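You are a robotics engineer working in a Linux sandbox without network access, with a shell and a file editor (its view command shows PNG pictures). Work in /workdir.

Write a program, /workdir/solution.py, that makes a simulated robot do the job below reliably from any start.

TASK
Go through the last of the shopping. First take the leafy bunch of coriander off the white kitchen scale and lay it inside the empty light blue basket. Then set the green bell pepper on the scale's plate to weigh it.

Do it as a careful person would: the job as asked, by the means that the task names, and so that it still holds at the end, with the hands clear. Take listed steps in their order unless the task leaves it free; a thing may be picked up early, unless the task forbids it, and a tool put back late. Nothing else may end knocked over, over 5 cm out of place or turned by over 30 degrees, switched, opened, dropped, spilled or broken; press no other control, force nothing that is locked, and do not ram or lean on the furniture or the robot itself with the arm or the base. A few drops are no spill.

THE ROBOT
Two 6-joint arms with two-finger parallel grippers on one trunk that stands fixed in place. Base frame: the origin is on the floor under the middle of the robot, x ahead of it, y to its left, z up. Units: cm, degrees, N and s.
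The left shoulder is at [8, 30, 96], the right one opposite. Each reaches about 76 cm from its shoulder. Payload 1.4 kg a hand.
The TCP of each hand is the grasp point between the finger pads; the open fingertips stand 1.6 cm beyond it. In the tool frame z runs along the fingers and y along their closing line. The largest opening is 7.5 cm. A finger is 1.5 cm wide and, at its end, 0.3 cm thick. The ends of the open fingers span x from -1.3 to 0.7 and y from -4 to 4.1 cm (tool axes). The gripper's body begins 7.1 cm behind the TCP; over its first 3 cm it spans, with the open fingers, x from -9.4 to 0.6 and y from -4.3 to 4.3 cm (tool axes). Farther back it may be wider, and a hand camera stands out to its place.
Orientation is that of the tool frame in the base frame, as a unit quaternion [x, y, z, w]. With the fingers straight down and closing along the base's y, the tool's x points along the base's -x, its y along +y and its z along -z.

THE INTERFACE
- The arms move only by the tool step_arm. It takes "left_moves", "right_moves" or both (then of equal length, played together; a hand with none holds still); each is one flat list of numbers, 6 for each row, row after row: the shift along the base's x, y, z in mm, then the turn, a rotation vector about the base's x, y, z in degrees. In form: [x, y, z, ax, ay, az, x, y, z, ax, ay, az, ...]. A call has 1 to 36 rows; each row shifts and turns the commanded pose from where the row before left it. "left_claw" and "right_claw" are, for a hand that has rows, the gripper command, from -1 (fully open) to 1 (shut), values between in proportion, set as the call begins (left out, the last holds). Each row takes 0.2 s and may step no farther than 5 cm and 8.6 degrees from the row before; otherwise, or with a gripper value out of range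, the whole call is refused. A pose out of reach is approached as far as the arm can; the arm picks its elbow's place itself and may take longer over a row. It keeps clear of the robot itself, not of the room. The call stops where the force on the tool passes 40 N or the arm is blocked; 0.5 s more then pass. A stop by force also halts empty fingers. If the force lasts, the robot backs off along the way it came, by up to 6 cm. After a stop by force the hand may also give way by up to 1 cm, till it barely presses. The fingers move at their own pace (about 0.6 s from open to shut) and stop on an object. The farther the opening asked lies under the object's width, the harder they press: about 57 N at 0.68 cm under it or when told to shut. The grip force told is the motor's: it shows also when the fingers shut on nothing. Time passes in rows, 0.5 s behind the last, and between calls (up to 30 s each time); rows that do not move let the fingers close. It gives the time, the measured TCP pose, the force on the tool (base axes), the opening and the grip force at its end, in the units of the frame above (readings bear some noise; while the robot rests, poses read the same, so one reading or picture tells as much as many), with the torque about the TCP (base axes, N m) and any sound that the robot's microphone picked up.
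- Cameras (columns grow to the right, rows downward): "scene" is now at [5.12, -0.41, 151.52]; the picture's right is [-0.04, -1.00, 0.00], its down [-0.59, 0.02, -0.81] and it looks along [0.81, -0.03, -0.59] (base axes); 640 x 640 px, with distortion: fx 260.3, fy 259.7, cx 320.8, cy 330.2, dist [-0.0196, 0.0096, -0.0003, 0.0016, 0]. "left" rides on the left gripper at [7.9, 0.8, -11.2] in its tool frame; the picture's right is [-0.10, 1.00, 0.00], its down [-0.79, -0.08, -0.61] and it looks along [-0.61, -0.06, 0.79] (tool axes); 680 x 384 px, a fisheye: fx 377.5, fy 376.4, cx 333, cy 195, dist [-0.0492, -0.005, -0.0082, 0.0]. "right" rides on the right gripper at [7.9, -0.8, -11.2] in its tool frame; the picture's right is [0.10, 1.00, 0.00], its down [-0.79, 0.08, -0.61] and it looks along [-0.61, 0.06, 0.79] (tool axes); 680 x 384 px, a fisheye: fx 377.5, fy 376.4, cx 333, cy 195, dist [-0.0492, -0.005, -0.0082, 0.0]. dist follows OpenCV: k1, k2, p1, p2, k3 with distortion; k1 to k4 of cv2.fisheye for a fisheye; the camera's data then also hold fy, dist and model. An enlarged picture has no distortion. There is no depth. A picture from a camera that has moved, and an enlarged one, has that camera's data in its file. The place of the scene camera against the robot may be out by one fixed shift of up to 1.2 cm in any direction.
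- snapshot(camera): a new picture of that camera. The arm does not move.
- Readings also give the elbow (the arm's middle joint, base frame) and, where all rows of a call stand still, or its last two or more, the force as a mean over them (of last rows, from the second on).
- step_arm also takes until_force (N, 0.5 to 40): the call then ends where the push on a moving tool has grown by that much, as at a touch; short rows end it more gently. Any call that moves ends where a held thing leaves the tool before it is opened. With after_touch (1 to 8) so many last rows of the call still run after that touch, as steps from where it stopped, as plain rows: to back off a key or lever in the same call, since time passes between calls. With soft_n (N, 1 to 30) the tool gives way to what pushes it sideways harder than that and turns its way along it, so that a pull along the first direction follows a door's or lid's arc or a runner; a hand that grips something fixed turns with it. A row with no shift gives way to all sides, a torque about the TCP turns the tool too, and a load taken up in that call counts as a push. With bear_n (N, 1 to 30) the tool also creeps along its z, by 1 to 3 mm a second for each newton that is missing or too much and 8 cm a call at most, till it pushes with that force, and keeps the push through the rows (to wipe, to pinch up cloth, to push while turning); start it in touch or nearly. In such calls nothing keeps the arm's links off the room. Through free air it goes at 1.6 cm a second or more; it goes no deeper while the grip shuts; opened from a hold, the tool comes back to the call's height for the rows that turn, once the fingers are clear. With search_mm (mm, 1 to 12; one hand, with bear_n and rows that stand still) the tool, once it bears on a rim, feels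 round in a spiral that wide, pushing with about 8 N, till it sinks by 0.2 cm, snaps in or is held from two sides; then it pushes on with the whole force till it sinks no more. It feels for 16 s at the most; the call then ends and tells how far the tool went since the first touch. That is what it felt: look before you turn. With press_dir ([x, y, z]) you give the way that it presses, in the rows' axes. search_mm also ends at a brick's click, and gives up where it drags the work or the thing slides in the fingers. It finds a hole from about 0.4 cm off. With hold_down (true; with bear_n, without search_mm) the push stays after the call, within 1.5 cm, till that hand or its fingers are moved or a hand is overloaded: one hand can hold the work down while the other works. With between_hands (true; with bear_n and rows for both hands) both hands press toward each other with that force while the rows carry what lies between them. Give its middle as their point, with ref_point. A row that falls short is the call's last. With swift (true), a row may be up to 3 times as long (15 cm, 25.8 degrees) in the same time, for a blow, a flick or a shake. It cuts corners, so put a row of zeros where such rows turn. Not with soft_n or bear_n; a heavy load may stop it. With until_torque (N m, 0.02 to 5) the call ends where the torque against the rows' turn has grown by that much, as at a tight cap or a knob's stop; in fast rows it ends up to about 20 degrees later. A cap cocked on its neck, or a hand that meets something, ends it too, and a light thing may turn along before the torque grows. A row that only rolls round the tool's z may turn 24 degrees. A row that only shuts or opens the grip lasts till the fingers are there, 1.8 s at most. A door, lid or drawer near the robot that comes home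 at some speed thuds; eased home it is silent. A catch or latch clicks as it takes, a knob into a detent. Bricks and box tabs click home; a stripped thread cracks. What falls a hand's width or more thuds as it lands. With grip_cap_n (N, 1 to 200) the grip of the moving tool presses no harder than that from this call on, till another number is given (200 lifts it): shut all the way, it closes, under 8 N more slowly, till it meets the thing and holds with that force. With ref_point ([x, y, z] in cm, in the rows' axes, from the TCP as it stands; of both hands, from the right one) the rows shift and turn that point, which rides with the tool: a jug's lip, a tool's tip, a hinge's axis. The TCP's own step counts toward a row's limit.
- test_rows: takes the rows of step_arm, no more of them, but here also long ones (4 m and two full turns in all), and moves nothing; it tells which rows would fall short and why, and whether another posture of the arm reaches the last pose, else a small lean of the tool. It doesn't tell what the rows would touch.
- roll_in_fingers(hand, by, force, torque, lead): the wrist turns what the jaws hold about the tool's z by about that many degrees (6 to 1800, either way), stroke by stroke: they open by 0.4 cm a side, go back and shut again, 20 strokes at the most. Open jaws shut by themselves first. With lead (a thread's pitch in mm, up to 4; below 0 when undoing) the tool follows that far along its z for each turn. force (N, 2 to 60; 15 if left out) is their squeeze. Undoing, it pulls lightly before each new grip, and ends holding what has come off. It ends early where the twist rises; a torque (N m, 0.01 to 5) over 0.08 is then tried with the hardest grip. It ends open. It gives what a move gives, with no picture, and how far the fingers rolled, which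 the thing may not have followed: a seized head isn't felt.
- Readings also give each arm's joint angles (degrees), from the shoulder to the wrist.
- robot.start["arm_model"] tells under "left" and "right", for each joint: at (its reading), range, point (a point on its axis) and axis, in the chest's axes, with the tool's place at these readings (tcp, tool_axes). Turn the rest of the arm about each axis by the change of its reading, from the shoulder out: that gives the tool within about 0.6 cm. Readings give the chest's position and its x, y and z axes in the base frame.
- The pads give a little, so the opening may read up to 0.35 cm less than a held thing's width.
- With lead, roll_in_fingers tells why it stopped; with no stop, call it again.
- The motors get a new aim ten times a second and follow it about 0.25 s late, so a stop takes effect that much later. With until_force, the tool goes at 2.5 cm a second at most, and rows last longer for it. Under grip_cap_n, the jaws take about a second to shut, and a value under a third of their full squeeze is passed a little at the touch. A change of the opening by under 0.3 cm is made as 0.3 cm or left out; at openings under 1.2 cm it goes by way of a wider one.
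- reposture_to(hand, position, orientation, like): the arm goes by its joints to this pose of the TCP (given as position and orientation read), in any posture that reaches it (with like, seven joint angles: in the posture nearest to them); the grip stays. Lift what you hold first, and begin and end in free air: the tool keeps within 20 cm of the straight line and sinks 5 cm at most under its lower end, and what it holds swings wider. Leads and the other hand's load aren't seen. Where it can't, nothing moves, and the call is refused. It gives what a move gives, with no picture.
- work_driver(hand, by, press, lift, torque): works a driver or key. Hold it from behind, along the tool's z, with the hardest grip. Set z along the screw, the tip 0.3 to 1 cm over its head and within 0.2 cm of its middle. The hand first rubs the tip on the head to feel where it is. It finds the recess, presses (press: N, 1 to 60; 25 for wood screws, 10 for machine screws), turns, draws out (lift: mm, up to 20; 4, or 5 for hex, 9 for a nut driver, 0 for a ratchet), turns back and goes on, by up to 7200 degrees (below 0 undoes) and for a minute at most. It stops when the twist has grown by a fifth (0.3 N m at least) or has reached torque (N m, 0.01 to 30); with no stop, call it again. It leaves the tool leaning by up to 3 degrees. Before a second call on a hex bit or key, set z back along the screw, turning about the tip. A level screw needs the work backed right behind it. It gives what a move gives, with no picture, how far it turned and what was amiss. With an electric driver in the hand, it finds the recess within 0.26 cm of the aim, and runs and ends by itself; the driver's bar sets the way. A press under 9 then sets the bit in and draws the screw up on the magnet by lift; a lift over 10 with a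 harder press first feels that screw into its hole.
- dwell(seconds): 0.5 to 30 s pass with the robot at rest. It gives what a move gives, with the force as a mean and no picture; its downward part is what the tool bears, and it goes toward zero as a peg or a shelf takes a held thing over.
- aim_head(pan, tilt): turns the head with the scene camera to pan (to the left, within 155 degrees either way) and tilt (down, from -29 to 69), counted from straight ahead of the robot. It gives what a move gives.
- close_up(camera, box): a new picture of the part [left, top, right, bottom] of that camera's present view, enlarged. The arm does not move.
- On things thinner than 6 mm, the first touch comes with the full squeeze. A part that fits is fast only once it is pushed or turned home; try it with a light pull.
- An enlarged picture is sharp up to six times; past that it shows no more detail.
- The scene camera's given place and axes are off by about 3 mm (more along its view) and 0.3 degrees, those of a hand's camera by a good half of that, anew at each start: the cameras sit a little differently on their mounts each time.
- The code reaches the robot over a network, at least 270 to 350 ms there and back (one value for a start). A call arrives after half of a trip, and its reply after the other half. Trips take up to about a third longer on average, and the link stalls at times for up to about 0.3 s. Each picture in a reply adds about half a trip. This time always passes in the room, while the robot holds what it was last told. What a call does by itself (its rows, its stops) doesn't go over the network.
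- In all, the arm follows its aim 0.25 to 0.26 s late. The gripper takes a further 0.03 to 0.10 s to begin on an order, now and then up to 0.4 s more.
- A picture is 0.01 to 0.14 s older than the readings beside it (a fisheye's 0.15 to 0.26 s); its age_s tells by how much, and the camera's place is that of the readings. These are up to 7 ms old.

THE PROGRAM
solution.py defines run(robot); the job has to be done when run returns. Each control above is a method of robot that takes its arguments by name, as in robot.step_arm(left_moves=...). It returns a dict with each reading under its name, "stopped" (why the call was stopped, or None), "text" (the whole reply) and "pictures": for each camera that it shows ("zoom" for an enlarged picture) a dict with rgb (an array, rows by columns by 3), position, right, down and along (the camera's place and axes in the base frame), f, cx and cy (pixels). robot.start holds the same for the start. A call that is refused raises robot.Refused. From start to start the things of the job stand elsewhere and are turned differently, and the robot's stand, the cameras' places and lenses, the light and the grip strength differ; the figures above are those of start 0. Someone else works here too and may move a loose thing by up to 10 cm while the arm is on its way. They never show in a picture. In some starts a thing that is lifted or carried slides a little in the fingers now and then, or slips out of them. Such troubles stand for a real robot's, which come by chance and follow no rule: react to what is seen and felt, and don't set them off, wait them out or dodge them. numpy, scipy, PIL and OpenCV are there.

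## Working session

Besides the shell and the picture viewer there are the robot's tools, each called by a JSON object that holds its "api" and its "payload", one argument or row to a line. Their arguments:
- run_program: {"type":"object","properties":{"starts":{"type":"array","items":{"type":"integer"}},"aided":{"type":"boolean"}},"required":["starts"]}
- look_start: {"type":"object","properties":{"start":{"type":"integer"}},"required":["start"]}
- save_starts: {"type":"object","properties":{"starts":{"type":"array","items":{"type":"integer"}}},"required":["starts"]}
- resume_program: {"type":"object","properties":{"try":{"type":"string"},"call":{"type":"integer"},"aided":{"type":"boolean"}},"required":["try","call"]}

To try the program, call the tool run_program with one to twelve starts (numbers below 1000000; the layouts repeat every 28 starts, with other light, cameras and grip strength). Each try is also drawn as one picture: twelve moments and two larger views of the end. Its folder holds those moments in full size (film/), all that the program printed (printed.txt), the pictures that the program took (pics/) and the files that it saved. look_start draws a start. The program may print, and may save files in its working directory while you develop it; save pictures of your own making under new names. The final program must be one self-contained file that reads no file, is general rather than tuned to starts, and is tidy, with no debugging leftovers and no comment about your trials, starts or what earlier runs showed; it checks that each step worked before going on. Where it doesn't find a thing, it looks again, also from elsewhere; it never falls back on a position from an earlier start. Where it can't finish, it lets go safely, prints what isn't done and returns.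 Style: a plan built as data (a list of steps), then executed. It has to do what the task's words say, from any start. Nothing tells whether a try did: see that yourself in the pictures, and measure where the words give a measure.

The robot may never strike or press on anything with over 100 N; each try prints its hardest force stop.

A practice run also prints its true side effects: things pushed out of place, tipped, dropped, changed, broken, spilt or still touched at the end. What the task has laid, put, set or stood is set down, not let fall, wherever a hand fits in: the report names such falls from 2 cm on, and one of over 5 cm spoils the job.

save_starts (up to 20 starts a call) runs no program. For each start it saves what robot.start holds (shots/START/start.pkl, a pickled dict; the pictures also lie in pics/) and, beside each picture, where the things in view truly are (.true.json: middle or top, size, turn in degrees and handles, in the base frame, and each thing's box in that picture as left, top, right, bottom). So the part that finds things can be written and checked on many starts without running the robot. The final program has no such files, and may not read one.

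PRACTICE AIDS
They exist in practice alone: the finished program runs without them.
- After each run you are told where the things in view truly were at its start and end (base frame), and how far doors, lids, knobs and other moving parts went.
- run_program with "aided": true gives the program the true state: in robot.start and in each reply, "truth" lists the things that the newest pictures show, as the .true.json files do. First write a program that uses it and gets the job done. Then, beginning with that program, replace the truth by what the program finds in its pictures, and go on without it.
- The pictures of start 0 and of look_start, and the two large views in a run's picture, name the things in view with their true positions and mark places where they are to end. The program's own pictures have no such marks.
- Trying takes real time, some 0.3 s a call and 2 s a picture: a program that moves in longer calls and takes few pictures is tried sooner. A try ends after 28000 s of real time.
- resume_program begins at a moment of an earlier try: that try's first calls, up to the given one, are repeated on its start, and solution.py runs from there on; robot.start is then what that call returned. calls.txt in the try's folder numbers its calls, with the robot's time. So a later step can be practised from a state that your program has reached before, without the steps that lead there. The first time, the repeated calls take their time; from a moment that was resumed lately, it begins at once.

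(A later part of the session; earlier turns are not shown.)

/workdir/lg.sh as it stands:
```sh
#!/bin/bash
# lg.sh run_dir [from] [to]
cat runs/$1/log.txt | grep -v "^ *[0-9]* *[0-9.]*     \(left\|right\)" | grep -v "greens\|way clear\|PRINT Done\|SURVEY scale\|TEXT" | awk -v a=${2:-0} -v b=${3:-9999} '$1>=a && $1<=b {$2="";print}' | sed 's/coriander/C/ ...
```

{"api": "run_program", "payload": {
  "starts": [380,392,410,418,414],
  "aided": true
}}

```text
start 380: the program ran to its end; ended at 503 s after 239 calls; force stops 0; side effects: none; picture: runs/023_start380/film.png
truly, at the start (base frame, cm): coriander bunch middle [50.0, -0.7, 89.5], turned -90.0 degrees; green pepper middle [59.3, 28.7, 88.6], turned -178.0 degrees; kitchen scale pan top [49.8, -3.2, 87.8], turned -90.0 degrees; kitchen scale tare button middle [39.4, -8.7, 87.9], slid to -0.0 (shut 0.0, open 0.2); kitchen scale middle [48.0, -3.2, 86.9], turned -90.0 degrees; blue basket middle [45.1, -37.7, 92.5], turned -7.0 degrees; top left unit drawer middle [53.8, 38.5, 73.5], slid to 0.0 (shut 0.0, open 47.5); right basket handle middle [55.4, -39.1, 98.6], turned to -0.0 degrees (shut 0.0, open 100.0); left basket handle middle [34.8, -36.3, 98.6], turned to -0.0 degrees (shut 0.0, open 100.0); green bean middle [67.7, -44.7, 93.5], turned -107.0 degrees; green bean middle [73.2, -39.7, 93.3], turned -158.0 degrees; green bean middle [72.0, -42.4, 91.9], turned -132.0 degrees; green bean middle [72.7, -41.4, 93.4], turned -138.0 degrees; second left unit drawer middle [53.8, 38.5, 60.1], slid to 0.0 (shut 0.0, open 47.5); green bean middle [67.7, -46.7, 94.5], turned -103.0 degrees; green bean middle [72.3, -42.9, 93.7], turned -132.0 degrees
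truly, at the end (base frame, cm): coriander bunch middle [44.7, -37.4, 88.2], turned 173.0 degrees; blue basket top [45.2, -37.7, 86.4], turned -8.0 degrees; green pepper middle [50.3, -3.0, 90.4], turned 114.0 degrees; kitchen scale pan top [49.8, -3.2, 87.8], turned -90.0 degrees; left basket handle middle [34.9, -36.3, 98.6], turned to -0.0 degrees (shut 0.0, open 100.0); blue basket middle [45.2, -37.7, 92.5], turned -8.0 degrees; right basket handle middle [55.5, -39.2, 98.6], turned to -0.0 degrees (shut 0.0, open 100.0)
truly, parts that move: kitchen scale tare button slides from 0 (shut) to 2 (open) mm: -0 at the start, -0 to -0 on the way, -0 at the end; top left unit drawer slides from 0 (shut) to 475 (open) mm: 0 at the start, 0 to 0 on the way, 0 at the end; right basket handle turns from 0 (shut) to 100 (open) degrees: -0 at the start, -0 to -0 on the way, -0 at the end; left basket handle turns from 0 (shut) to 100 (open) degrees: -0 at the start, -0 to -0 on the way, -0 at the end; second left unit drawer slides from 0 (shut) to 475 (open) mm: 0 at the start, 0 to 0 on the way, 0 at the end; freezer box lid turns from 0 (shut) to 105 (open) degrees: -0 at the start, -0 to -0 on the way, -0 at the end; ceramic hot plate heat dial turns from 210 (shut) to 0 (open) degrees: 210 at the start, 210 to 210 on the way, 210 at the end
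Done: raise the hands out of the head camera's way.
Setback: the coriander is not in the right hand.
Setback: the coriander is not where it was.
Done: lay the coriander in the basket.
Done: set the pepper on the scale's plate.

start 392: the program ran to its end; ended at 1198 s after 491 calls; force stops 0; side effects: none; picture: runs/023_start392/film.png
truly, at the start (base frame, cm): coriander bunch middle [55.0, -1.6, 89.5], turned -90.0 degrees; green pepper middle [62.7, 29.2, 88.6], turned 37.0 degrees; kitchen scale pan top [54.8, -4.1, 87.8], turned -90.0 degrees; kitchen scale tare button middle [44.4, -9.6, 87.9], slid to -0.0 (shut 0.0, open 0.2); right basket handle middle [55.9, -30.2, 98.6], turned to -0.0 degrees (shut 0.0, open 100.0); blue basket middle [56.1, -40.6, 92.5], turned 91.0 degrees; top left unit drawer middle [58.8, 43.5, 73.5], slid to 0.0 (shut 0.0, open 47.5); kitchen scale middle [53.0, -4.1, 86.9], turned -90.0 degrees; left basket handle middle [56.3, -51.0, 98.6], turned to -0.0 degrees (shut 0.0, open 100.0); second left unit drawer middle [58.8, 43.5, 60.1], slid to 0.0 (shut 0.0, open 47.5); right middle cupboard door middle [38.9, -46.3, 48.5], turned to 0.0 degrees (shut 0.0, open 108.0); measuring jug middle [53.0, 72.0, 93.2], turned 110.0 degrees; green bean middle [72.7, -41.7, 94.5], turned -103.0 degrees
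truly, at the end (base frame, cm): coriander bunch middle [64.6, -26.6, 87.7], turned 136.0 degrees; blue basket top [56.1, -40.6, 86.4], turned 91.0 degrees; green pepper middle [62.7, 29.2, 88.6], turned 37.0 degrees; kitchen scale pan top [54.8, -4.1, 87.8], turned -90.0 degrees; left basket handle middle [56.3, -51.0, 98.6], turned to -0.0 degrees (shut 0.0, open 100.0); measuring jug middle [53.0, 72.0, 93.2], turned 110.0 degrees; blue basket middle [56.1, -40.6, 92.5], turned 91.0 degrees; right basket handle middle [55.9, -30.2, 98.6], turned to -0.0 degrees (shut 0.0, open 100.0)
truly, parts that move: kitchen scale tare button slides from 0 (shut) to 2 (open) mm: -0 at the start, -0 to -0 on the way, -0 at the end; right basket handle turns from 0 (shut) to 100 (open) degrees: -0 at the start, -0 to -0 on the way, -0 at the end; top left unit drawer slides from 0 (shut) to 475 (open) mm: 0 at the start, 0 to 0 on the way, 0 at the end; left basket handle turns from 0 (shut) to 100 (open) degrees: -0 at the start, -0 to -0 on the way, -0 at the end; second left unit drawer slides from 0 (shut) to 475 (open) mm: 0 at the start, 0 to 0 on the way, 0 at the end; right middle cupboard door turns from 0 (shut) to 108 (open) degrees: 0 at the start, 0 to 0 on the way, 0 at the end
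Done: raise the hands out of the head camera's way.
Setback: the coriander is not in the right hand.
Setback: the coriander is not where it was.
Setback: the coriander is not where it was.
Setback: the coriander is not where it was.
Setback: the coriander is not where it was.
Setback: the coriander is not where it was.
Setback: the coriander is not where it was.
Setback: the coriander is not where it was.
Stopped: no success in 8 attempts. Not done: lay the coriander in the basket; set the pepper on the scale's plate.

start 410: the program ran to its end; ended at 318 s after 152 calls; force stops 0; side effects: none; picture: runs/023_start410/film.png
truly, at the start (base frame, cm): coriander bunch middle [50.0, 12.1, 89.5], turned -90.0 degrees; green pepper middle [45.4, 40.5, 88.6], turned 60.0 degrees; kitchen scale pan top [49.8, 9.6, 87.8], turned -90.0 degrees; right basket handle middle [46.2, -41.1, 98.6], turned to -0.0 degrees (shut 0.0, open 100.0); blue basket middle [47.6, -30.8, 92.5], turned -98.0 degrees; kitchen scale middle [48.0, 9.6, 86.9], turned -90.0 degrees; kitchen scale tare button middle [39.4, 4.1, 87.9], slid to -0.0 (shut 0.0, open 0.2); left basket handle middle [49.0, -20.5, 98.6], turned to -0.0 degrees (shut 0.0, open 100.0); measuring jug middle [48.0, 62.0, 93.2], turned 110.0 degrees; top left unit drawer middle [53.8, 33.5, 73.5], slid to 0.0 (shut 0.0, open 47.5)
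truly, at the end (base frame, cm): coriander bunch middle [49.1, -30.4, 88.1], turned 86.0 degrees; blue basket top [47.6, -30.9, 86.4], turned -98.0 degrees; green pepper middle [50.0, 9.4, 90.4], turned -39.0 degrees; kitchen scale pan top [49.8, 9.6, 87.8], turned -90.0 degrees; right basket handle middle [46.2, -41.1, 98.6], turned to -0.0 degrees (shut 0.0, open 100.0); blue basket middle [47.6, -30.9, 92.5], turned -98.0 degrees; left basket handle middle [49.1, -20.6, 98.6], turned to -0.0 degrees (shut 0.0, open 100.0)
truly, parts that move: right basket handle turns from 0 (shut) to 100 (open) degrees: -0 at the start, -0 to -0 on the way, -0 at the end; kitchen scale tare button slides from 0 (shut) to 2 (open) mm: -0 at the start, -0 to -0 on the way, -0 at the end; left basket handle turns from 0 (shut) to 100 (open) degrees: -0 at the start, -0 to -0 on the way, -0 at the end; top left unit drawer slides from 0 (shut) to 475 (open) mm: 0 at the start, 0 to 0 on the way, 0 at the end; second left unit drawer slides from 0 (shut) to 475 (open) mm: 0 at the start, 0 to 0 on the way, 0 at the end; freezer box lid turns from 0 (shut) to 105 (open) degrees: -0 at the start, -0 to -0 on the way, -0 at the end; ceramic hot plate heat dial turns from 210 (shut) to 0 (open) degrees: 210 at the start, 210 to 210 on the way, 210 at the end; third left unit drawer slides from 0 (shut) to 475 (open) mm: 0 at the start, 0 to 0 on the way, 0 at the end
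Done: raise the hands out of the head camera's way.
Setback: the coriander is not in the right hand.
Done: lay the coriander in the basket.
Done: set the pepper on the scale's plate.

start 418: the program ran to its end; ended at 408 s after 178 calls; force stops 0; side effects: none; picture: runs/023_start418/film.png
truly, at the start (base frame, cm): coriander bunch middle [48.7, 5.5, 89.5], turned -90.0 degrees; blue basket top [45.7, -30.6, 86.4], turned -87.0 degrees; green pepper middle [53.5, 25.2, 88.6], turned 105.0 degrees; kitchen scale pan top [48.5, 3.0, 87.8], turned -90.0 degrees; blue basket middle [45.7, -30.6, 92.5], turned -87.0 degrees; left basket handle middle [45.2, -20.2, 98.6], turned to -0.0 degrees (shut 0.0, open 100.0); right basket handle middle [46.2, -41.0, 98.6], turned to -0.0 degrees (shut 0.0, open 100.0); top left unit drawer middle [58.8, 38.5, 73.5], slid to 0.0 (shut 0.0, open 47.5); kitchen scale tare button middle [38.1, -2.5, 87.9], slid to -0.0 (shut 0.0, open 0.2); kitchen scale middle [46.7, 3.0, 86.9], turned -90.0 degrees; second left unit drawer middle [58.8, 38.5, 60.1], slid to 0.0 (shut 0.0, open 47.5); green bean middle [72.7, -46.7, 94.5], turned -103.0 degrees; measuring jug middle [53.0, 67.0, 93.2], turned 110.0 degrees; green bean middle [77.3, -42.9, 93.7], turned -132.0 degrees; green bean middle [77.7, -41.4, 93.4], turned -138.0 degrees; green bean middle [78.2, -39.7, 93.3], turned -158.0 degrees
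truly, at the end (base frame, cm): coriander bunch middle [46.2, -30.7, 88.1], turned -90.0 degrees; blue basket top [46.6, -30.5, 86.4], turned -86.0 degrees; green pepper middle [48.6, 3.1, 90.4], turned 40.0 degrees; kitchen scale pan top [48.5, 3.0, 87.8], turned -90.0 degrees; right basket handle middle [47.4, -40.9, 98.6], turned to -0.0 degrees (shut 0.0, open 100.0); blue basket middle [46.6, -30.5, 92.5], turned -86.0 degrees; left basket handle middle [45.8, -20.2, 98.6], turned to -0.0 degrees (shut 0.0, open 100.0)
truly, parts that move: left basket handle turns from 0 (shut) to 100 (open) degrees: -0 at the start, -0 to -0 on the way, -0 at the end; right basket handle turns from 0 (shut) to 100 (open) degrees: -0 at the start, -0 to -0 on the way, -0 at the end; top left unit drawer slides from 0 (shut) to 475 (open) mm: 0 at the start, 0 to 0 on the way, 0 at the end; kitchen scale tare button slides from 0 (shut) to 2 (open) mm: -0 at the start, -0 to -0 on the way, -0 at the end; second left unit drawer slides from 0 (shut) to 475 (open) mm: 0 at the start, 0 to 0 on the way, 0 at the end; freezer box lid turns from 0 (shut) to 105 (open) degrees: -0 at the start, -0 to -0 on the way, -0 at the end; third left unit drawer slides from 0 (shut) to 475 (open) mm: 0 at the start, 0 to 0 on the way, 0 at the end; left middle cupboard door turns from 0 (shut) to 108 (open) degrees: 0 at the start, 0 to 0 on the way, 0 at the end
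Done: raise the hands out of the head camera's way.
Setback: the coriander is not in the right hand.
Done: lay the coriander in the basket.
Done: set the pepper on the scale's plate.

start 414: the program ran to its end; ended at 471 s after 199 calls; force stops 0; side effects: none; picture: runs/023_start414/film.png
truly, at the start (base frame, cm): coriander bunch middle [60.0, 15.1, 89.5], turned -90.0 degrees; blue basket top [65.3, -14.4, 86.4], turned -141.0 degrees; green pepper middle [67.2, 40.2, 88.6], turned -135.0 degrees; kitchen scale pan top [59.8, 12.6, 87.8], turned -90.0 degrees; right basket handle middle [57.3, -21.0, 98.6], turned to -0.0 degrees (shut 0.0, open 100.0); kitchen scale tare button middle [49.4, 7.1, 87.9], slid to -0.0 (shut 0.0, open 0.2); kitchen scale middle [58.0, 12.6, 86.9], turned -90.0 degrees; top left unit drawer middle [63.8, 33.5, 73.5], slid to 0.0 (shut 0.0, open 47.5); blue basket middle [65.3, -14.4, 92.5], turned -141.0 degrees; measuring jug middle [58.0, 62.0, 93.2], turned 110.0 degrees; second left unit drawer middle [63.8, 33.5, 60.1], slid to 0.0 (shut 0.0, open 47.5); left basket handle middle [73.3, -7.8, 98.6], turned to -0.0 degrees (shut 0.0, open 100.0); left middle cupboard door middle [43.9, -16.7, 48.5], turned to 0.0 degrees (shut 0.0, open 108.0); green bean middle [77.7, -49.7, 93.5], turned -107.0 degrees; green bean middle [77.7, -51.7, 94.5], turned -103.0 degrees; green bean middle [78.2, -52.7, 93.3], turned -99.0 degrees
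truly, at the end (base frame, cm): coriander bunch middle [68.5, -16.2, 88.2], turned -150.0 degrees; green pepper middle [61.0, 12.7, 90.4], turned 168.0 degrees; kitchen scale pan top [59.8, 12.6, 87.8], turned -90.0 degrees; measuring jug middle [58.0, 62.0, 93.2], turned 110.0 degrees
truly, parts that move: right basket handle turns from 0 (shut) to 100 (open) degrees: -0 at the start, -0 to -0 on the way, -0 at the end; kitchen scale tare button slides from 0 (shut) to 2 (open) mm: -0 at the start, -0 to -0 on the way, -0 at the end; top left unit drawer slides from 0 (shut) to 475 (open) mm: 0 at the start, 0 to 0 on the way, 0 at the end; second left unit drawer slides from 0 (shut) to 475 (open) mm: 0 at the start, 0 to 0 on the way, 0 at the end; left basket handle turns from 0 (shut) to 100 (open) degrees: -0 at the start, -0 to -0 on the way, -0 at the end; left middle cupboard door turns from 0 (shut) to 108 (open) degrees: 0 at the start, 0 to 0 on the way, 0 at the end; freezer box lid turns from 0 (shut) to 105 (open) degrees: -0 at the start, -0 to -0 on the way, -0 at the end; ceramic hot plate heat dial turns from 210 (shut) to 0 (open) degrees: 210 at the start, 210 to 210 on the way, 210 at the end
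Done: raise the hands out of the head camera's way.
Setback: the coriander is not in the right hand.
Done: lay the coriander in the basket.
Done: set the pepper on the scale's plate.
```

```bash
cd /workdir && W=140 ./lg.sh 023_start392 34 230 | grep -v "SURVEY basket\|SURVEY P\|settled\|glance"; awk '$1>36 && $1<90' runs/023_start392/log.txt | grep "greens" | cut -c1-130 | tail -7; python3 vw.py 023_start392 $(grep " peer " runs/023_start392/log.txt | awk '$1>40{print $1}' | head -3) && python3 - <<'EOF'
import cv2,numpy as np,glob
a=cv2.imread('/workdir/view/a.png')
fs=sorted(glob.glob('/workdir/runs/023_start392/pics/*.png'));fs=[f for f in fs if 50<int(f.split('/')[-1][:3])<112 and 'scene' not in f];print([f.split('/')[-1] for f in fs])
h=[f for f in fs if 'zoom' not in f][:3];z=[f for f in fs if 'zoom' in f]
b=np.hstack([cv2.resize(cv2.imread(f),(600,338)) for f in h]);c=np.hstack([cv2.resize(cv2.imread(f),(360,360)) for f in z[:4]+z[-2:-1]])
cv2.imwrite('/workdir/view/a.png',np.vstack([a,b,c]))
EOF
```

```text
35  held right C [53.79 -2.34 92.72] -108 p-2 ERR [0.79 -0.74 0.02] 1.0 zs 3.7 m 0.12 along -5.1
37  FAULT place at [56.77 -21.52 105.21] 91.33697942689645
39  PRINT Setback: the C is not in the right hand.
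90  PERCHED C [58.23 -24.65 94.64] -19 p62 ERR [-6.37 1.95 6.94] -155.0 zs 3.7
90  GRIP right 180 [-30. 47.92 -41.56 -6.] 20s
96  peer right None m 0.75 guess C [58.23 -24.65 94.64] -19 p62 ERR [-6.37 1.95 6.94] -155.0 zs 3.7
96  PRINT Setback: the C is not where it was.
149  PERCHED C [58.29 -24.72 94.64] -20 p62 ERR [-6.31 1.88 6.94] -156.0 zs 3.7
149  GRIP right 0 [-27.66 -23.19 43.95 -1.22] 17s
155  peer right None m 1.04 guess C [58.29 -24.72 94.64] -20 p62 ERR [-6.31 1.88 6.94] -156.0 zs 3.7
155  PRINT Setback: the C is not where it was.
208  PERCHED C [58.27 -24.7 94.64] -20 p62 ERR [-6.33 1.9 6.94] -155.8 zs 3.7
208  GRIP right 0 [-28.02 -26.86 42.7 -1.32] 20s
214  peer right None m 1.61 guess C [58.27 -24.7 94.64] -20 p62 ERR [-6.33 1.9 6.94] -155.8 zs 3.7
214  PRINT Setback: the C is not where it was.
 65 137.9 greens []
 67 140.0 greens []
 71 145.2 greens []
 73 148.7 greens []
 77 159.7 greens []
 82 174.5 greens []
 87 190.9 greens []
['058_zoom.png', '061_zoom.png', '063_zoom.png', '066_zoom.png', '070_zoom.png', '072_zoom.png', '077_zoom.png', '079_zoom.png', '082_zoom.png', '084_zoom.png', '088_zoom.png', '090_zoom.png', '095_right.png', '102_right.png', '108_right.png']
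```

View /workdir/view/a.png

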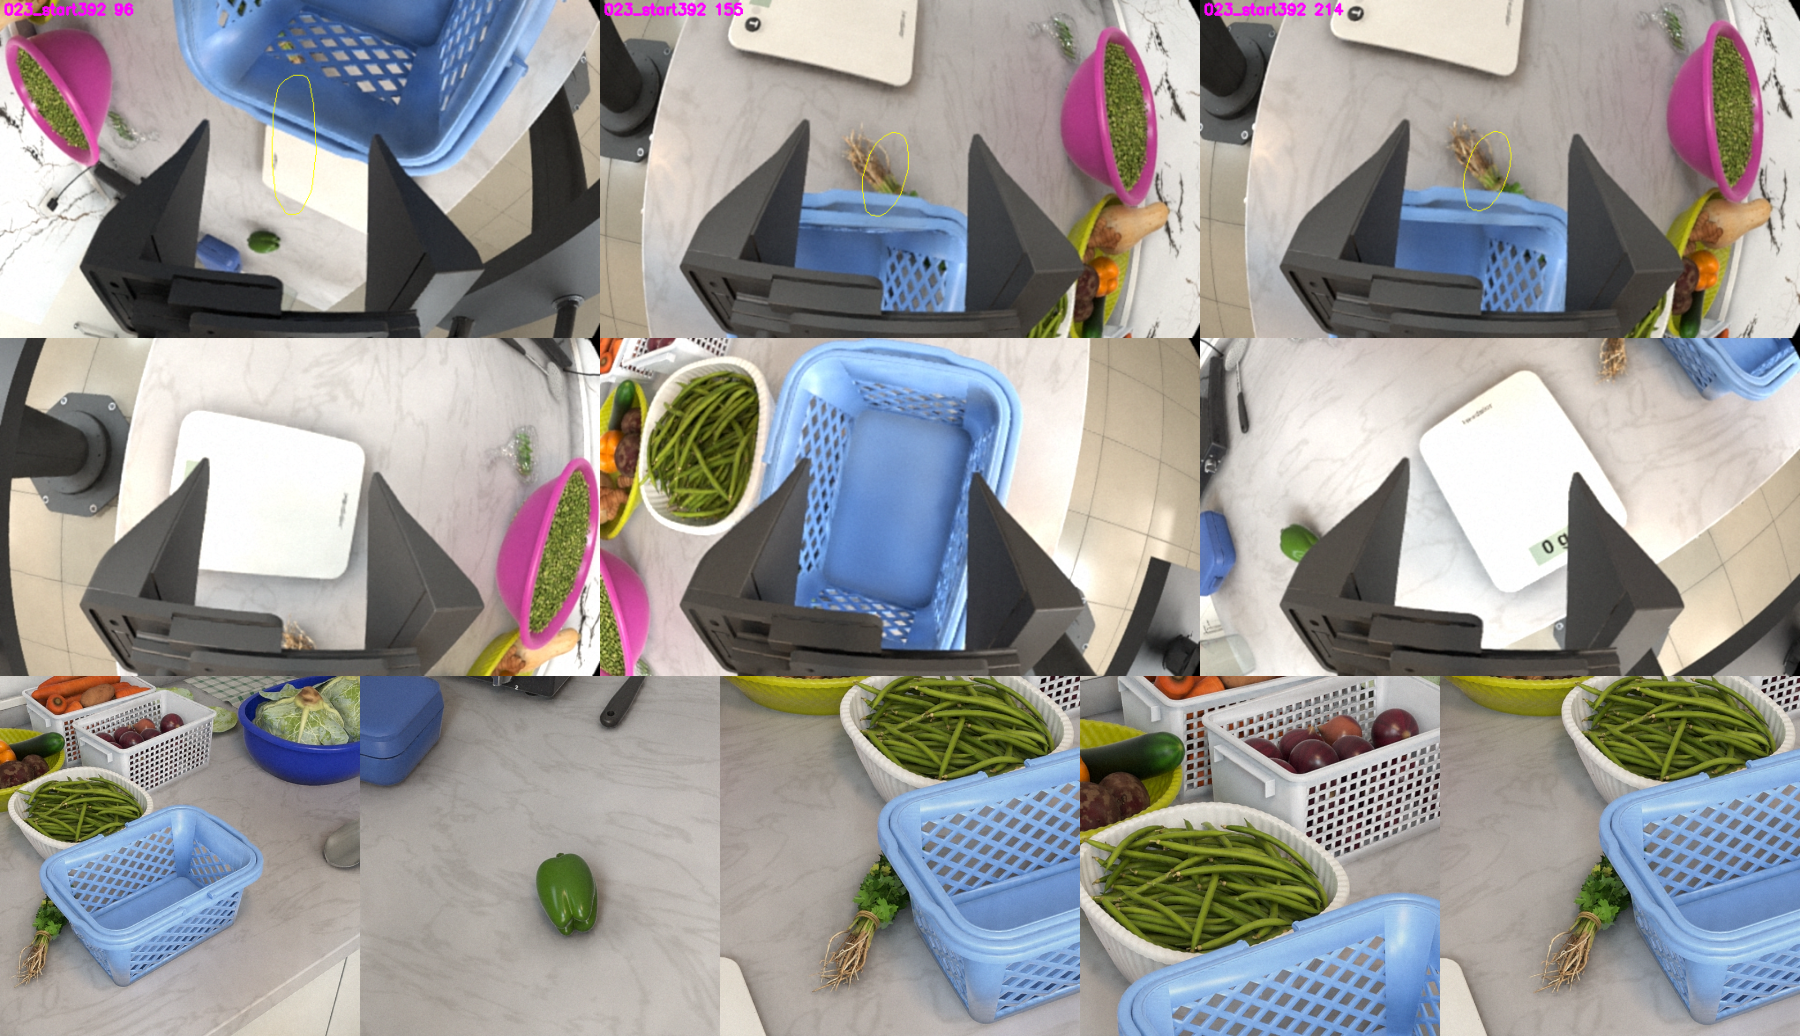

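```bash
cd /workdir && ls && wc -l src/* core.py && cat faults.json && cat wrapper.py
```

```text
__pycache__
build.py
chk_lift.py
core.py
dev.py
e1.py
e2.py
e3.py
e4.py
e5.py
e6.py
e7.py
ed.py
ev.sh
faults.json
faults.py
feas.py
feas2.py
feas3.py
fitpep.py
grid.py
hv.py
kin0.py
layouts.py
lg.sh
lib0.py
mont.py
old
ovl.py
pics
post.py
rect.py
runs
shots
sim.py
sim.sh
solution.py
src
start0
summ.py
t10.py
t11.py
t12.py
t13.py
t14.py
t2.py
t4.py
t5.py
t6.py
t7.py
t8.py
t9.py
tp.py
tpep.py
tsee.py
view
vw.py
wrapper.py
    58 src/a_head.py
   102 src/b_arm.py
   159 src/c_things.py
   223 src/d_plan.py
    81 src/d_way.py
   281 src/e_see.py
   205 src/f_robot.py
   233 src/g_job.py
  1342 core.py
  2684 total
{"16": [["place",0,13,19,90]], "0": [["place",19,0,19,0]], "18": [["place",-17,0,19,180]], "26": [["place",-9,0,19,180]], "1": [["stale","pepper","pepper",-7,6,0]], "22": [["drop","coriander",0.5,1]]}
import sys; sys.path.insert(0,'/workdir')
import dev
def run(robot):
    dev.run(robot)
```

```bash
cd /workdir && cat src/e_see.py
```

```text
# ---------------------------------------------------------------- seeing

ANYWHERE = (50, 50, 0.01, 1000, 0.01)     # the leeway of a thing of known height and pitch
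GREEN_MISFIT = 0.42                       # the worst fit that still counts as the pepper or the coriander
# A fallen bunch may lie across the basket's rim, or stand on either end and lean on it: the height and pitch of each.
PERCHES = [(BASKET_HEIGHT + CORIANDER.height, 0)] + [(1.4 + 8.2 * np.sin(np.radians(slope)), side * slope)
                                                     for slope in range(30, 71, 8) for side in (-1, 1)]


def disc(radius):
    size = 2 * max(int(round(radius)), 1) + 1
    return cv2.getStructuringElement(cv2.MORPH_ELLIPSE, (size, size))


class View:
    """One picture with its camera, and the balls (centres, radii) that may hide things in it."""

    def __init__(self, picture, blockers, margin):
        self.origin = np.array(picture["position"], float)
        self.axes = np.array([picture[name] for name in ("right", "down", "along")], float)
        self.f = picture["f"]
        self.matrix = np.array([[self.f, 0, picture["cx"]], [0, picture.get("fy", self.f), picture["cy"]], [0, 0, 1]])
        self.dist = np.array(picture.get("dist", np.zeros(5)), float)
        self.fisheye = picture.get("model") == "fisheye"
        self.blockers, self.margin = blockers, margin
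        rgb = cv2.GaussianBlur(np.asarray(picture["rgb"], np.float32), (0, 0), 0.8) + 3
        self.size = np.array(rgb.shape[1::-1])
        shares = rgb / rgb.mean(-1, keepdims=True)
        greyish = (np.ptp(shares, axis=-1) < 0.3) & (rgb.min(-1) > 40)
        if greyish.mean() > 0.1:
            rgb /= np.median(shares[greyish], 0)
        red, green, blue = np.moveaxis(rgb, -1, 0)
        self.light, self.shade = np.log(rgb.mean(-1)), np.log(green + 7)
        self.green = (green > 1.17 * red) & (green > 1.35 * blue) & (green > 18)
        self.blue = (blue > 1.27 * red) & (blue < 3.5 * red) & (blue > 1.1 * green) & (blue > 45)
        self.dark = (green < 22) & ~self.green
        self.tan = (red > 1.35 * blue) & (red > 0.95 * green) & (red > 40)

    def pixels(self, points):
        local = ((points - self.origin) @ self.axes.T).reshape(-1, 1, 3)
        local[..., 2] = np.maximum(local[..., 2], 0.25 * length(local))
        project = cv2.fisheye.projectPoints if self.fisheye else cv2.projectPoints
        return project(local, np.zeros(3), np.zeros(3), self.matrix, self.dist)[0].reshape(points.shape[:-1] + (2,))

    def rays(self, pixels):
        undistort = cv2.fisheye.undistortPoints if self.fisheye else cv2.undistortPoints
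        flat = undistort(np.asarray(pixels, float).reshape(-1, 1, 2), self.matrix, self.dist)[:, 0]
        rays = np.c_[flat, np.ones(len(flat))] @ self.axes
        return rays / length(rays)[:, None]

    def on_level(self, pixels, z):
        rays = self.rays(pixels)
        return self.origin + rays * ((z - self.origin[2]) / np.minimum(rays[:, 2:], -0.05))

    def pixels_per_cm(self, point):
        return self.f / length(point - self.origin)

    def sample(self, image, points):
        pixels = self.pixels(points).astype(np.float32).reshape(-1, points.shape[-2], 2)
        return cv2.remap(image.astype(np.float32), pixels, None, cv2.INTER_LINEAR).reshape(points.shape[:-1])

    def shows(self, points):
        """Whether the lines of sight to points lie inside the picture and clear of the blockers."""
        pixels, sight, centres = self.pixels(points), points - self.origin, self.blockers[0] - self.origin
        along = unit(sight) @ centres.T
        nearest = np.clip(along, 0, length(sight)[..., None])
        miss = np.sqrt(over((centres ** 2).sum(-1) - along ** 2 + (along - nearest) ** 2, 0)) - self.blockers[1]
        return ((pixels > 3) & (pixels < self.size - 4)).all(-1) & (miss.min(-1) > self.margin)

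    def silhouette(self, thing, shift=0):
        hull = cv2.convexHull((self.pixels(thing.outline()) + shift).astype(np.int32))
        return cv2.fillConvexPoly(np.zeros(self.green.shape, np.uint8), hull, 1)


def solid(mask, scale):
    """A mask without its thin streaks, such as stems; scale is in pixels per cm."""
    mask = mask.astype(np.uint8)
    return (mask & cv2.dilate(cv2.morphologyEx(mask, cv2.MORPH_OPEN, disc(0.3 * scale)), disc(0.3 * scale))) > 0


def blobs(mask, gap, least):
    """Pixel lists of the mask's patches with at least so many pixels, largest first; small gaps are bridged."""
    mask = cv2.medianBlur(mask.astype(np.uint8), 3)
    _, labels = cv2.connectedComponents(cv2.morphologyEx(mask, cv2.MORPH_CLOSE, disc(gap)))
    labels *= mask
    sizes = np.bincount(labels.ravel())
    return [np.argwhere(labels == k)[:, ::-1] for k in np.argsort(-sizes) if k and sizes[k] >= least]


def fit(view, pixels, guess, leeway, turns=(0,), pivot=0.0, least=9):
    """Fit a thing's outline to a patch of pixels; returns the thing and the misfit in cm.

    The patch's and the outline's reach are compared in 36 directions. Where the patch ends at a blocker,
    a deep shadow or the picture's edge, the outline may reach farther; least directions must be free of that.
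    Leeway is how far x, y, z, yaw and pitch may lie from the guess, turning about the pivot on its axis.
    """
    rays = view.rays(cv2.convexHull(pixels.astype(np.int32))[:, 0])
    ahead = unit(rays.mean(0))
    across = unit(np.cross(ahead, view.axes[0]))
    a = np.linspace(0, 2 * np.pi, 36, endpoint=False)
    directions = np.outer(np.cos(a), across) + np.outer(np.sin(a), np.cross(ahead, across))
    distance = length(guess.centre - view.origin)

    def reach(vectors):
        return distance * (vectors / np.maximum(vectors @ ahead, 0.2 * length(vectors))[:, None]) @ directions.T

    seen, corners = reach(rays), guess.outline()
    corners = corners[reach(corners - view.origin).argmax(0)]
    edge = view.origin + length(corners - view.origin)[:, None] * rays[seen.argmax(0)]
    whole = view.shows(edge) & view.shows(corners) & (view.sample(view.dark, edge + 0.7 * directions) < 0.5)

    def moved(values):
        thing = replace(guess, centre=guess.point(pivot * X) + values[:3], yaw=guess.yaw + values[3],
                        pitch=guess.pitch + values[4])
        return replace(thing, centre=thing.point(-pivot * X))

    def misses(values):
        miss = reach(moved(values).outline() - view.origin).max(0) + values[5] - seen.max(0)
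        return np.where(whole, miss, np.minimum(miss, 0))

    def errors(values):
        miss = misses(values) / 0.5
        return np.r_[miss / (1 + miss ** 2) ** 0.25, values[:5] / leeway, values[5] / 0.1]

    best = min((least_squares(errors, [0, 0, 0, yaw, 0, 0], x_scale=[1, 1, 1, 10, 10, 0.3], max_nfev=40)
                for yaw in turns), key=lambda result: result.cost).x
    return moved(best), np.sqrt((misses(best) ** 2).sum() / max(whole.sum(), 9)) if whole.sum() >= least else np.inf


def refind(view, room, thing, leeway, stray, pivot=0.0):
    """Fit a thing that shows within so many cm of where it should; None if nothing there fits.

    The things of its colour are first shifted together onto that colour, to tell which pixels are whose.
    """
    scale = view.pixels_per_cm(thing.centre)
    mask = view.blue if thing.kind is BASKET else solid(view.green, scale) if thing.kind is CORIANDER else view.green
    kin = [thing] + [other for kind, other in room.things.items() if {kind, thing.kind} == {CORIANDER, PEPPER}
                     and (unit(other.outline() - view.origin) @ view.axes[2]).min() > 0.25]
    reach, drawing = int(stray * scale), np.max([view.silhouette(other) for other in kin], 0)
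    shifts = np.indices((2 * reach + 1,) * 2).T - reach
    overlap = cv2.matchTemplate(np.pad(mask, reach).astype(np.float32), drawing.astype(np.float32), cv2.TM_CCORR)
    shift = shifts.reshape(-1, 2)[np.argmax(overlap - 0.3 * (shifts ** 2).sum(-1))]
    gaps = [cv2.distanceTransform(1 - view.silhouette(other, shift), cv2.DIST_L2, 3) for other in kin]
    mine = mask & (gaps[0] < stray / 2 * scale) & np.all([gaps[0] < gap for gap in gaps[1:]], 0)
    patches = [pixels for pixels in blobs(mine, 4, max(0.4 * scale ** 2, 150))
               if (gaps[0][pixels[:, 1], pixels[:, 0]] == 0).mean() > 0.4]
    if not patches:
        return None
    seen, misfit = fit(view, np.vstack(patches), thing, leeway, (-10, 10), pivot, least=0)
    return seen if misfit < 0.6 else None


def blue_patches(view):
    """Patches of blue on the counter near the robot, each with the point that it lies at."""
    scale = view.f / 85
    for pixels in blobs(view.blue, 0.5 * scale, 30 * scale ** 2):
        point = view.on_level(pixels.mean(0), COUNTER + 6)[0]
        if COUNTER_FRONT < point[0] < 100 and abs(point[1]) < 90:
            yield pixels, point


def find_basket(view):
    fits = [fit(view, pixels, Thing(BASKET, np.r_[point[:2], COUNTER], 0), ANYWHERE, (0, 45, 90, 135))
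            for pixels, point in blue_patches(view) if len(pixels) > 120 * view.pixels_per_cm(point) ** 2]
    basket, misfit = min(fits, key=lambda pair: pair[1], default=(None, np.inf))
    return basket if misfit < 0.55 else None


def contrast(image, weight, sigma):
    """Each pixel's brightness against its surroundings, with strong differences capped."""
    mean = cv2.GaussianBlur(image * weight, (0, 0), sigma) / (cv2.GaussianBlur(weight, (0, 0), sigma) + 1e-3)
    return np.tanh((image - mean) / 0.08) * weight


def find_scale(view, middle, reach, yaws=range(0, 360, 4)):
    """Match a drawing of the scale's top (plate, display, button) against the counter seen from above."""
    step, half = 1 / 3, 42

    def grid(n, m):
        return np.dstack(np.meshgrid(np.arange(-n, n + 1), np.arange(-m, m + 1), [0], indexing="ij")) * step

    points = grid(*(np.array(reach) / step).astype(int) + half) + [middle[0], middle[1], COUNTER + SCALE_HEIGHT]
    coloured = cv2.dilate((view.green | view.blue | view.tan).astype(np.uint8), disc(0.4 * view.pixels_per_cm(middle)))
    weight = (view.shows(points) & (view.sample(coloured, points) < 0.2)).astype(np.float32)
    top = contrast(view.sample(view.light, points), weight, 0.8 / step)
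    best = (0, None)
    for yaw in yaws:
        p = grid(half, half) @ turn(Z, yaw)
        outside = rectangle_distance(p, *SCALE_HALF, 2)
        drawing = (0.25 * (outside < 0) - 0.4 * (rectangle_distance(p + [8.6, 0, 0], 1.2, 3) < 0)
                   - 1.2 * (length((p - TARE_BUTTON)[..., :2]) < 0.9)).astype(np.float32)
        drawing = contrast(cv2.GaussianBlur(drawing, (0, 0), 0.6), np.ones_like(drawing), 0.8 / step)
        area = (outside < 1.5).astype(np.float32)
        drawing *= area
        energy = cv2.matchTemplate(top ** 2, area, cv2.TM_CCORR) + 0.01 * area.sum()
        shown = cv2.matchTemplate(weight, drawing ** 2, cv2.TM_CCORR)
        score = cv2.matchTemplate(top, drawing, cv2.TM_CCORR) / np.sqrt(energy * np.maximum(shown, 0.5 * (drawing ** 2).sum()))
        row, column = np.unravel_index(score.argmax(), score.shape)
        if score.max() > best[0]:
            best = score.max(), Thing(SCALE, np.r_[points[row + half, column + half, :2], COUNTER], yaw)
    return best[1] if best[0] > 0.5 else None


def within_reach(point):
    return point[0] > COUNTER_FRONT and min(length(point - arm_root(hand)) for hand in HANDS) < 84


def green_spots(view):
    """Points within the arms' reach where something small and green lies."""
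    scale, spots = view.f / 85, []
    for pixels in blobs(view.green, 0.4 * scale, 4 * scale ** 2):
        point = view.on_level(pixels.mean(0), COUNTER + 3)[0]
        area = len(pixels) / view.pixels_per_cm(point) ** 2
        if area < 150 and within_reach(point):
            spots.append(point)
    return spots


def root_share(view, bunch):
    """How much tan shows where a bunch's roots should be."""
    zone = np.array([[x, y, 0] for x in np.arange(2.5, 9, 0.2) for y in np.arange(-1.2, 1.3, 0.2)])
    return view.sample(view.tan, spread(bunch.pose, zone)).mean()


def match_green(view, room, pixels, guess):
    """Fit the pepper or the coriander, pointing any way, to a patch of pixels; returns the thing and the misfit."""
    thing, misfit = fit(view, pixels, guess, ANYWHERE, range(0, 360, 60))
    if thing.kind is CORIANDER and not guess.pitch:
        flipped = replace(thing, centre=thing.point([-7.5, 0, 0]), yaw=thing.yaw + 180)
        thing, misfit = fit(view, pixels, max(thing, flipped, key=lambda bunch: root_share(view, bunch)), ANYWHERE)
    # In the basket's blue light the roots hardly show.
    if thing.kind is CORIANDER and not (BASKET in room.things and lies_at(room, thing, in_basket)):
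        misfit += 3 * over(0.15, root_share(view, thing))
    return thing, misfit


def match_lying(view, room, pixels, kind):
    """The thing that lies flat on the ground where a patch of pixels shows, and its misfit."""
    level = room.ground(view.on_level(pixels.mean(0), COUNTER + 3)[0])
    guess = Thing(kind, view.on_level(pixels.mean(0), level + kind.height)[0], 0)
    if not within_reach(guess.centre):
        return guess, np.inf
    thing, misfit = match_green(view, room, pixels, guess)
    sight = thing.centre - view.origin
    return replace(thing, centre=thing.centre + sight * (room.ground(thing.centre) - level) / sight[2]), misfit


def find_perched(view, room):
    """The coriander, if it rests on the basket's rim or leans on it; either half of it has to bear on something."""
    basket, matches = room.things[BASKET], []
    scale = view.pixels_per_cm(basket.centre)
    for pixels in blobs(view.green, 0.4 * scale, 12 * scale ** 2):
        for height, pitch in PERCHES:
            guess = Thing(CORIANDER, view.on_level(pixels.mean(0), COUNTER + height)[0], 0, pitch)
            if basket.distance(guess.centre) < 12:
                bunch, misfit = match_green(view, room, pixels, guess)
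                centres, radii = bunch.balls()
                gaps = np.minimum(basket.distance(centres), centres[:, 2] - room.ground(centres)) - radii
                matches.append((bunch, misfit + 0.1 * over(np.abs([gaps[:3].min(), gaps[2:].min()]).max(), 0.7)))
    bunch, misfit = min(matches, key=lambda match: match[1], default=(None, np.inf))
    return bunch if misfit < GREEN_MISFIT else None


def find_greens(view, room, point):
    """The pepper (smooth) and the coriander (rough, with roots) near a point, each with its misfit, the best first."""
    scale, matches = view.pixels_per_cm(point), []
    fine, coarse = (cv2.GaussianBlur(view.shade, (0, 0), cm * scale) for cm in (0.1, 0.2))
    rough = np.abs(fine - coarse) > 0.018
    smooth = (cv2.GaussianBlur((view.green & ~rough).astype(np.float32), (0, 0), 0.6 * scale) > 0.6).astype(np.uint8)
    smooth = cv2.dilate(cv2.morphologyEx(smooth, cv2.MORPH_OPEN, disc(0.8 * scale)), disc(1.3 * scale)) > 0
    # Where the two touch in the picture, a whole patch fits neither, and its parts are the next best.
    for mask, doubt in ((view.green, 0), (view.green & smooth, 0.15), (view.green & ~smooth, 0.15)):
        for pixels in blobs(mask, 0.4 * scale, 12 * scale ** 2):
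            roughness = rough[pixels[:, 1], pixels[:, 0]].mean()
            for kind, unlike in ((CORIANDER, over(0.66, roughness)), (PEPPER, over(roughness, 0.62))):
                if unlike < 0.15:
                    thing, misfit = match_lying(view, room, pixels, kind)
                    matches.append((thing, misfit + doubt + 2 * unlike))
    return sorted((match for match in matches if match[1] < GREEN_MISFIT), key=lambda match: match[1])
```

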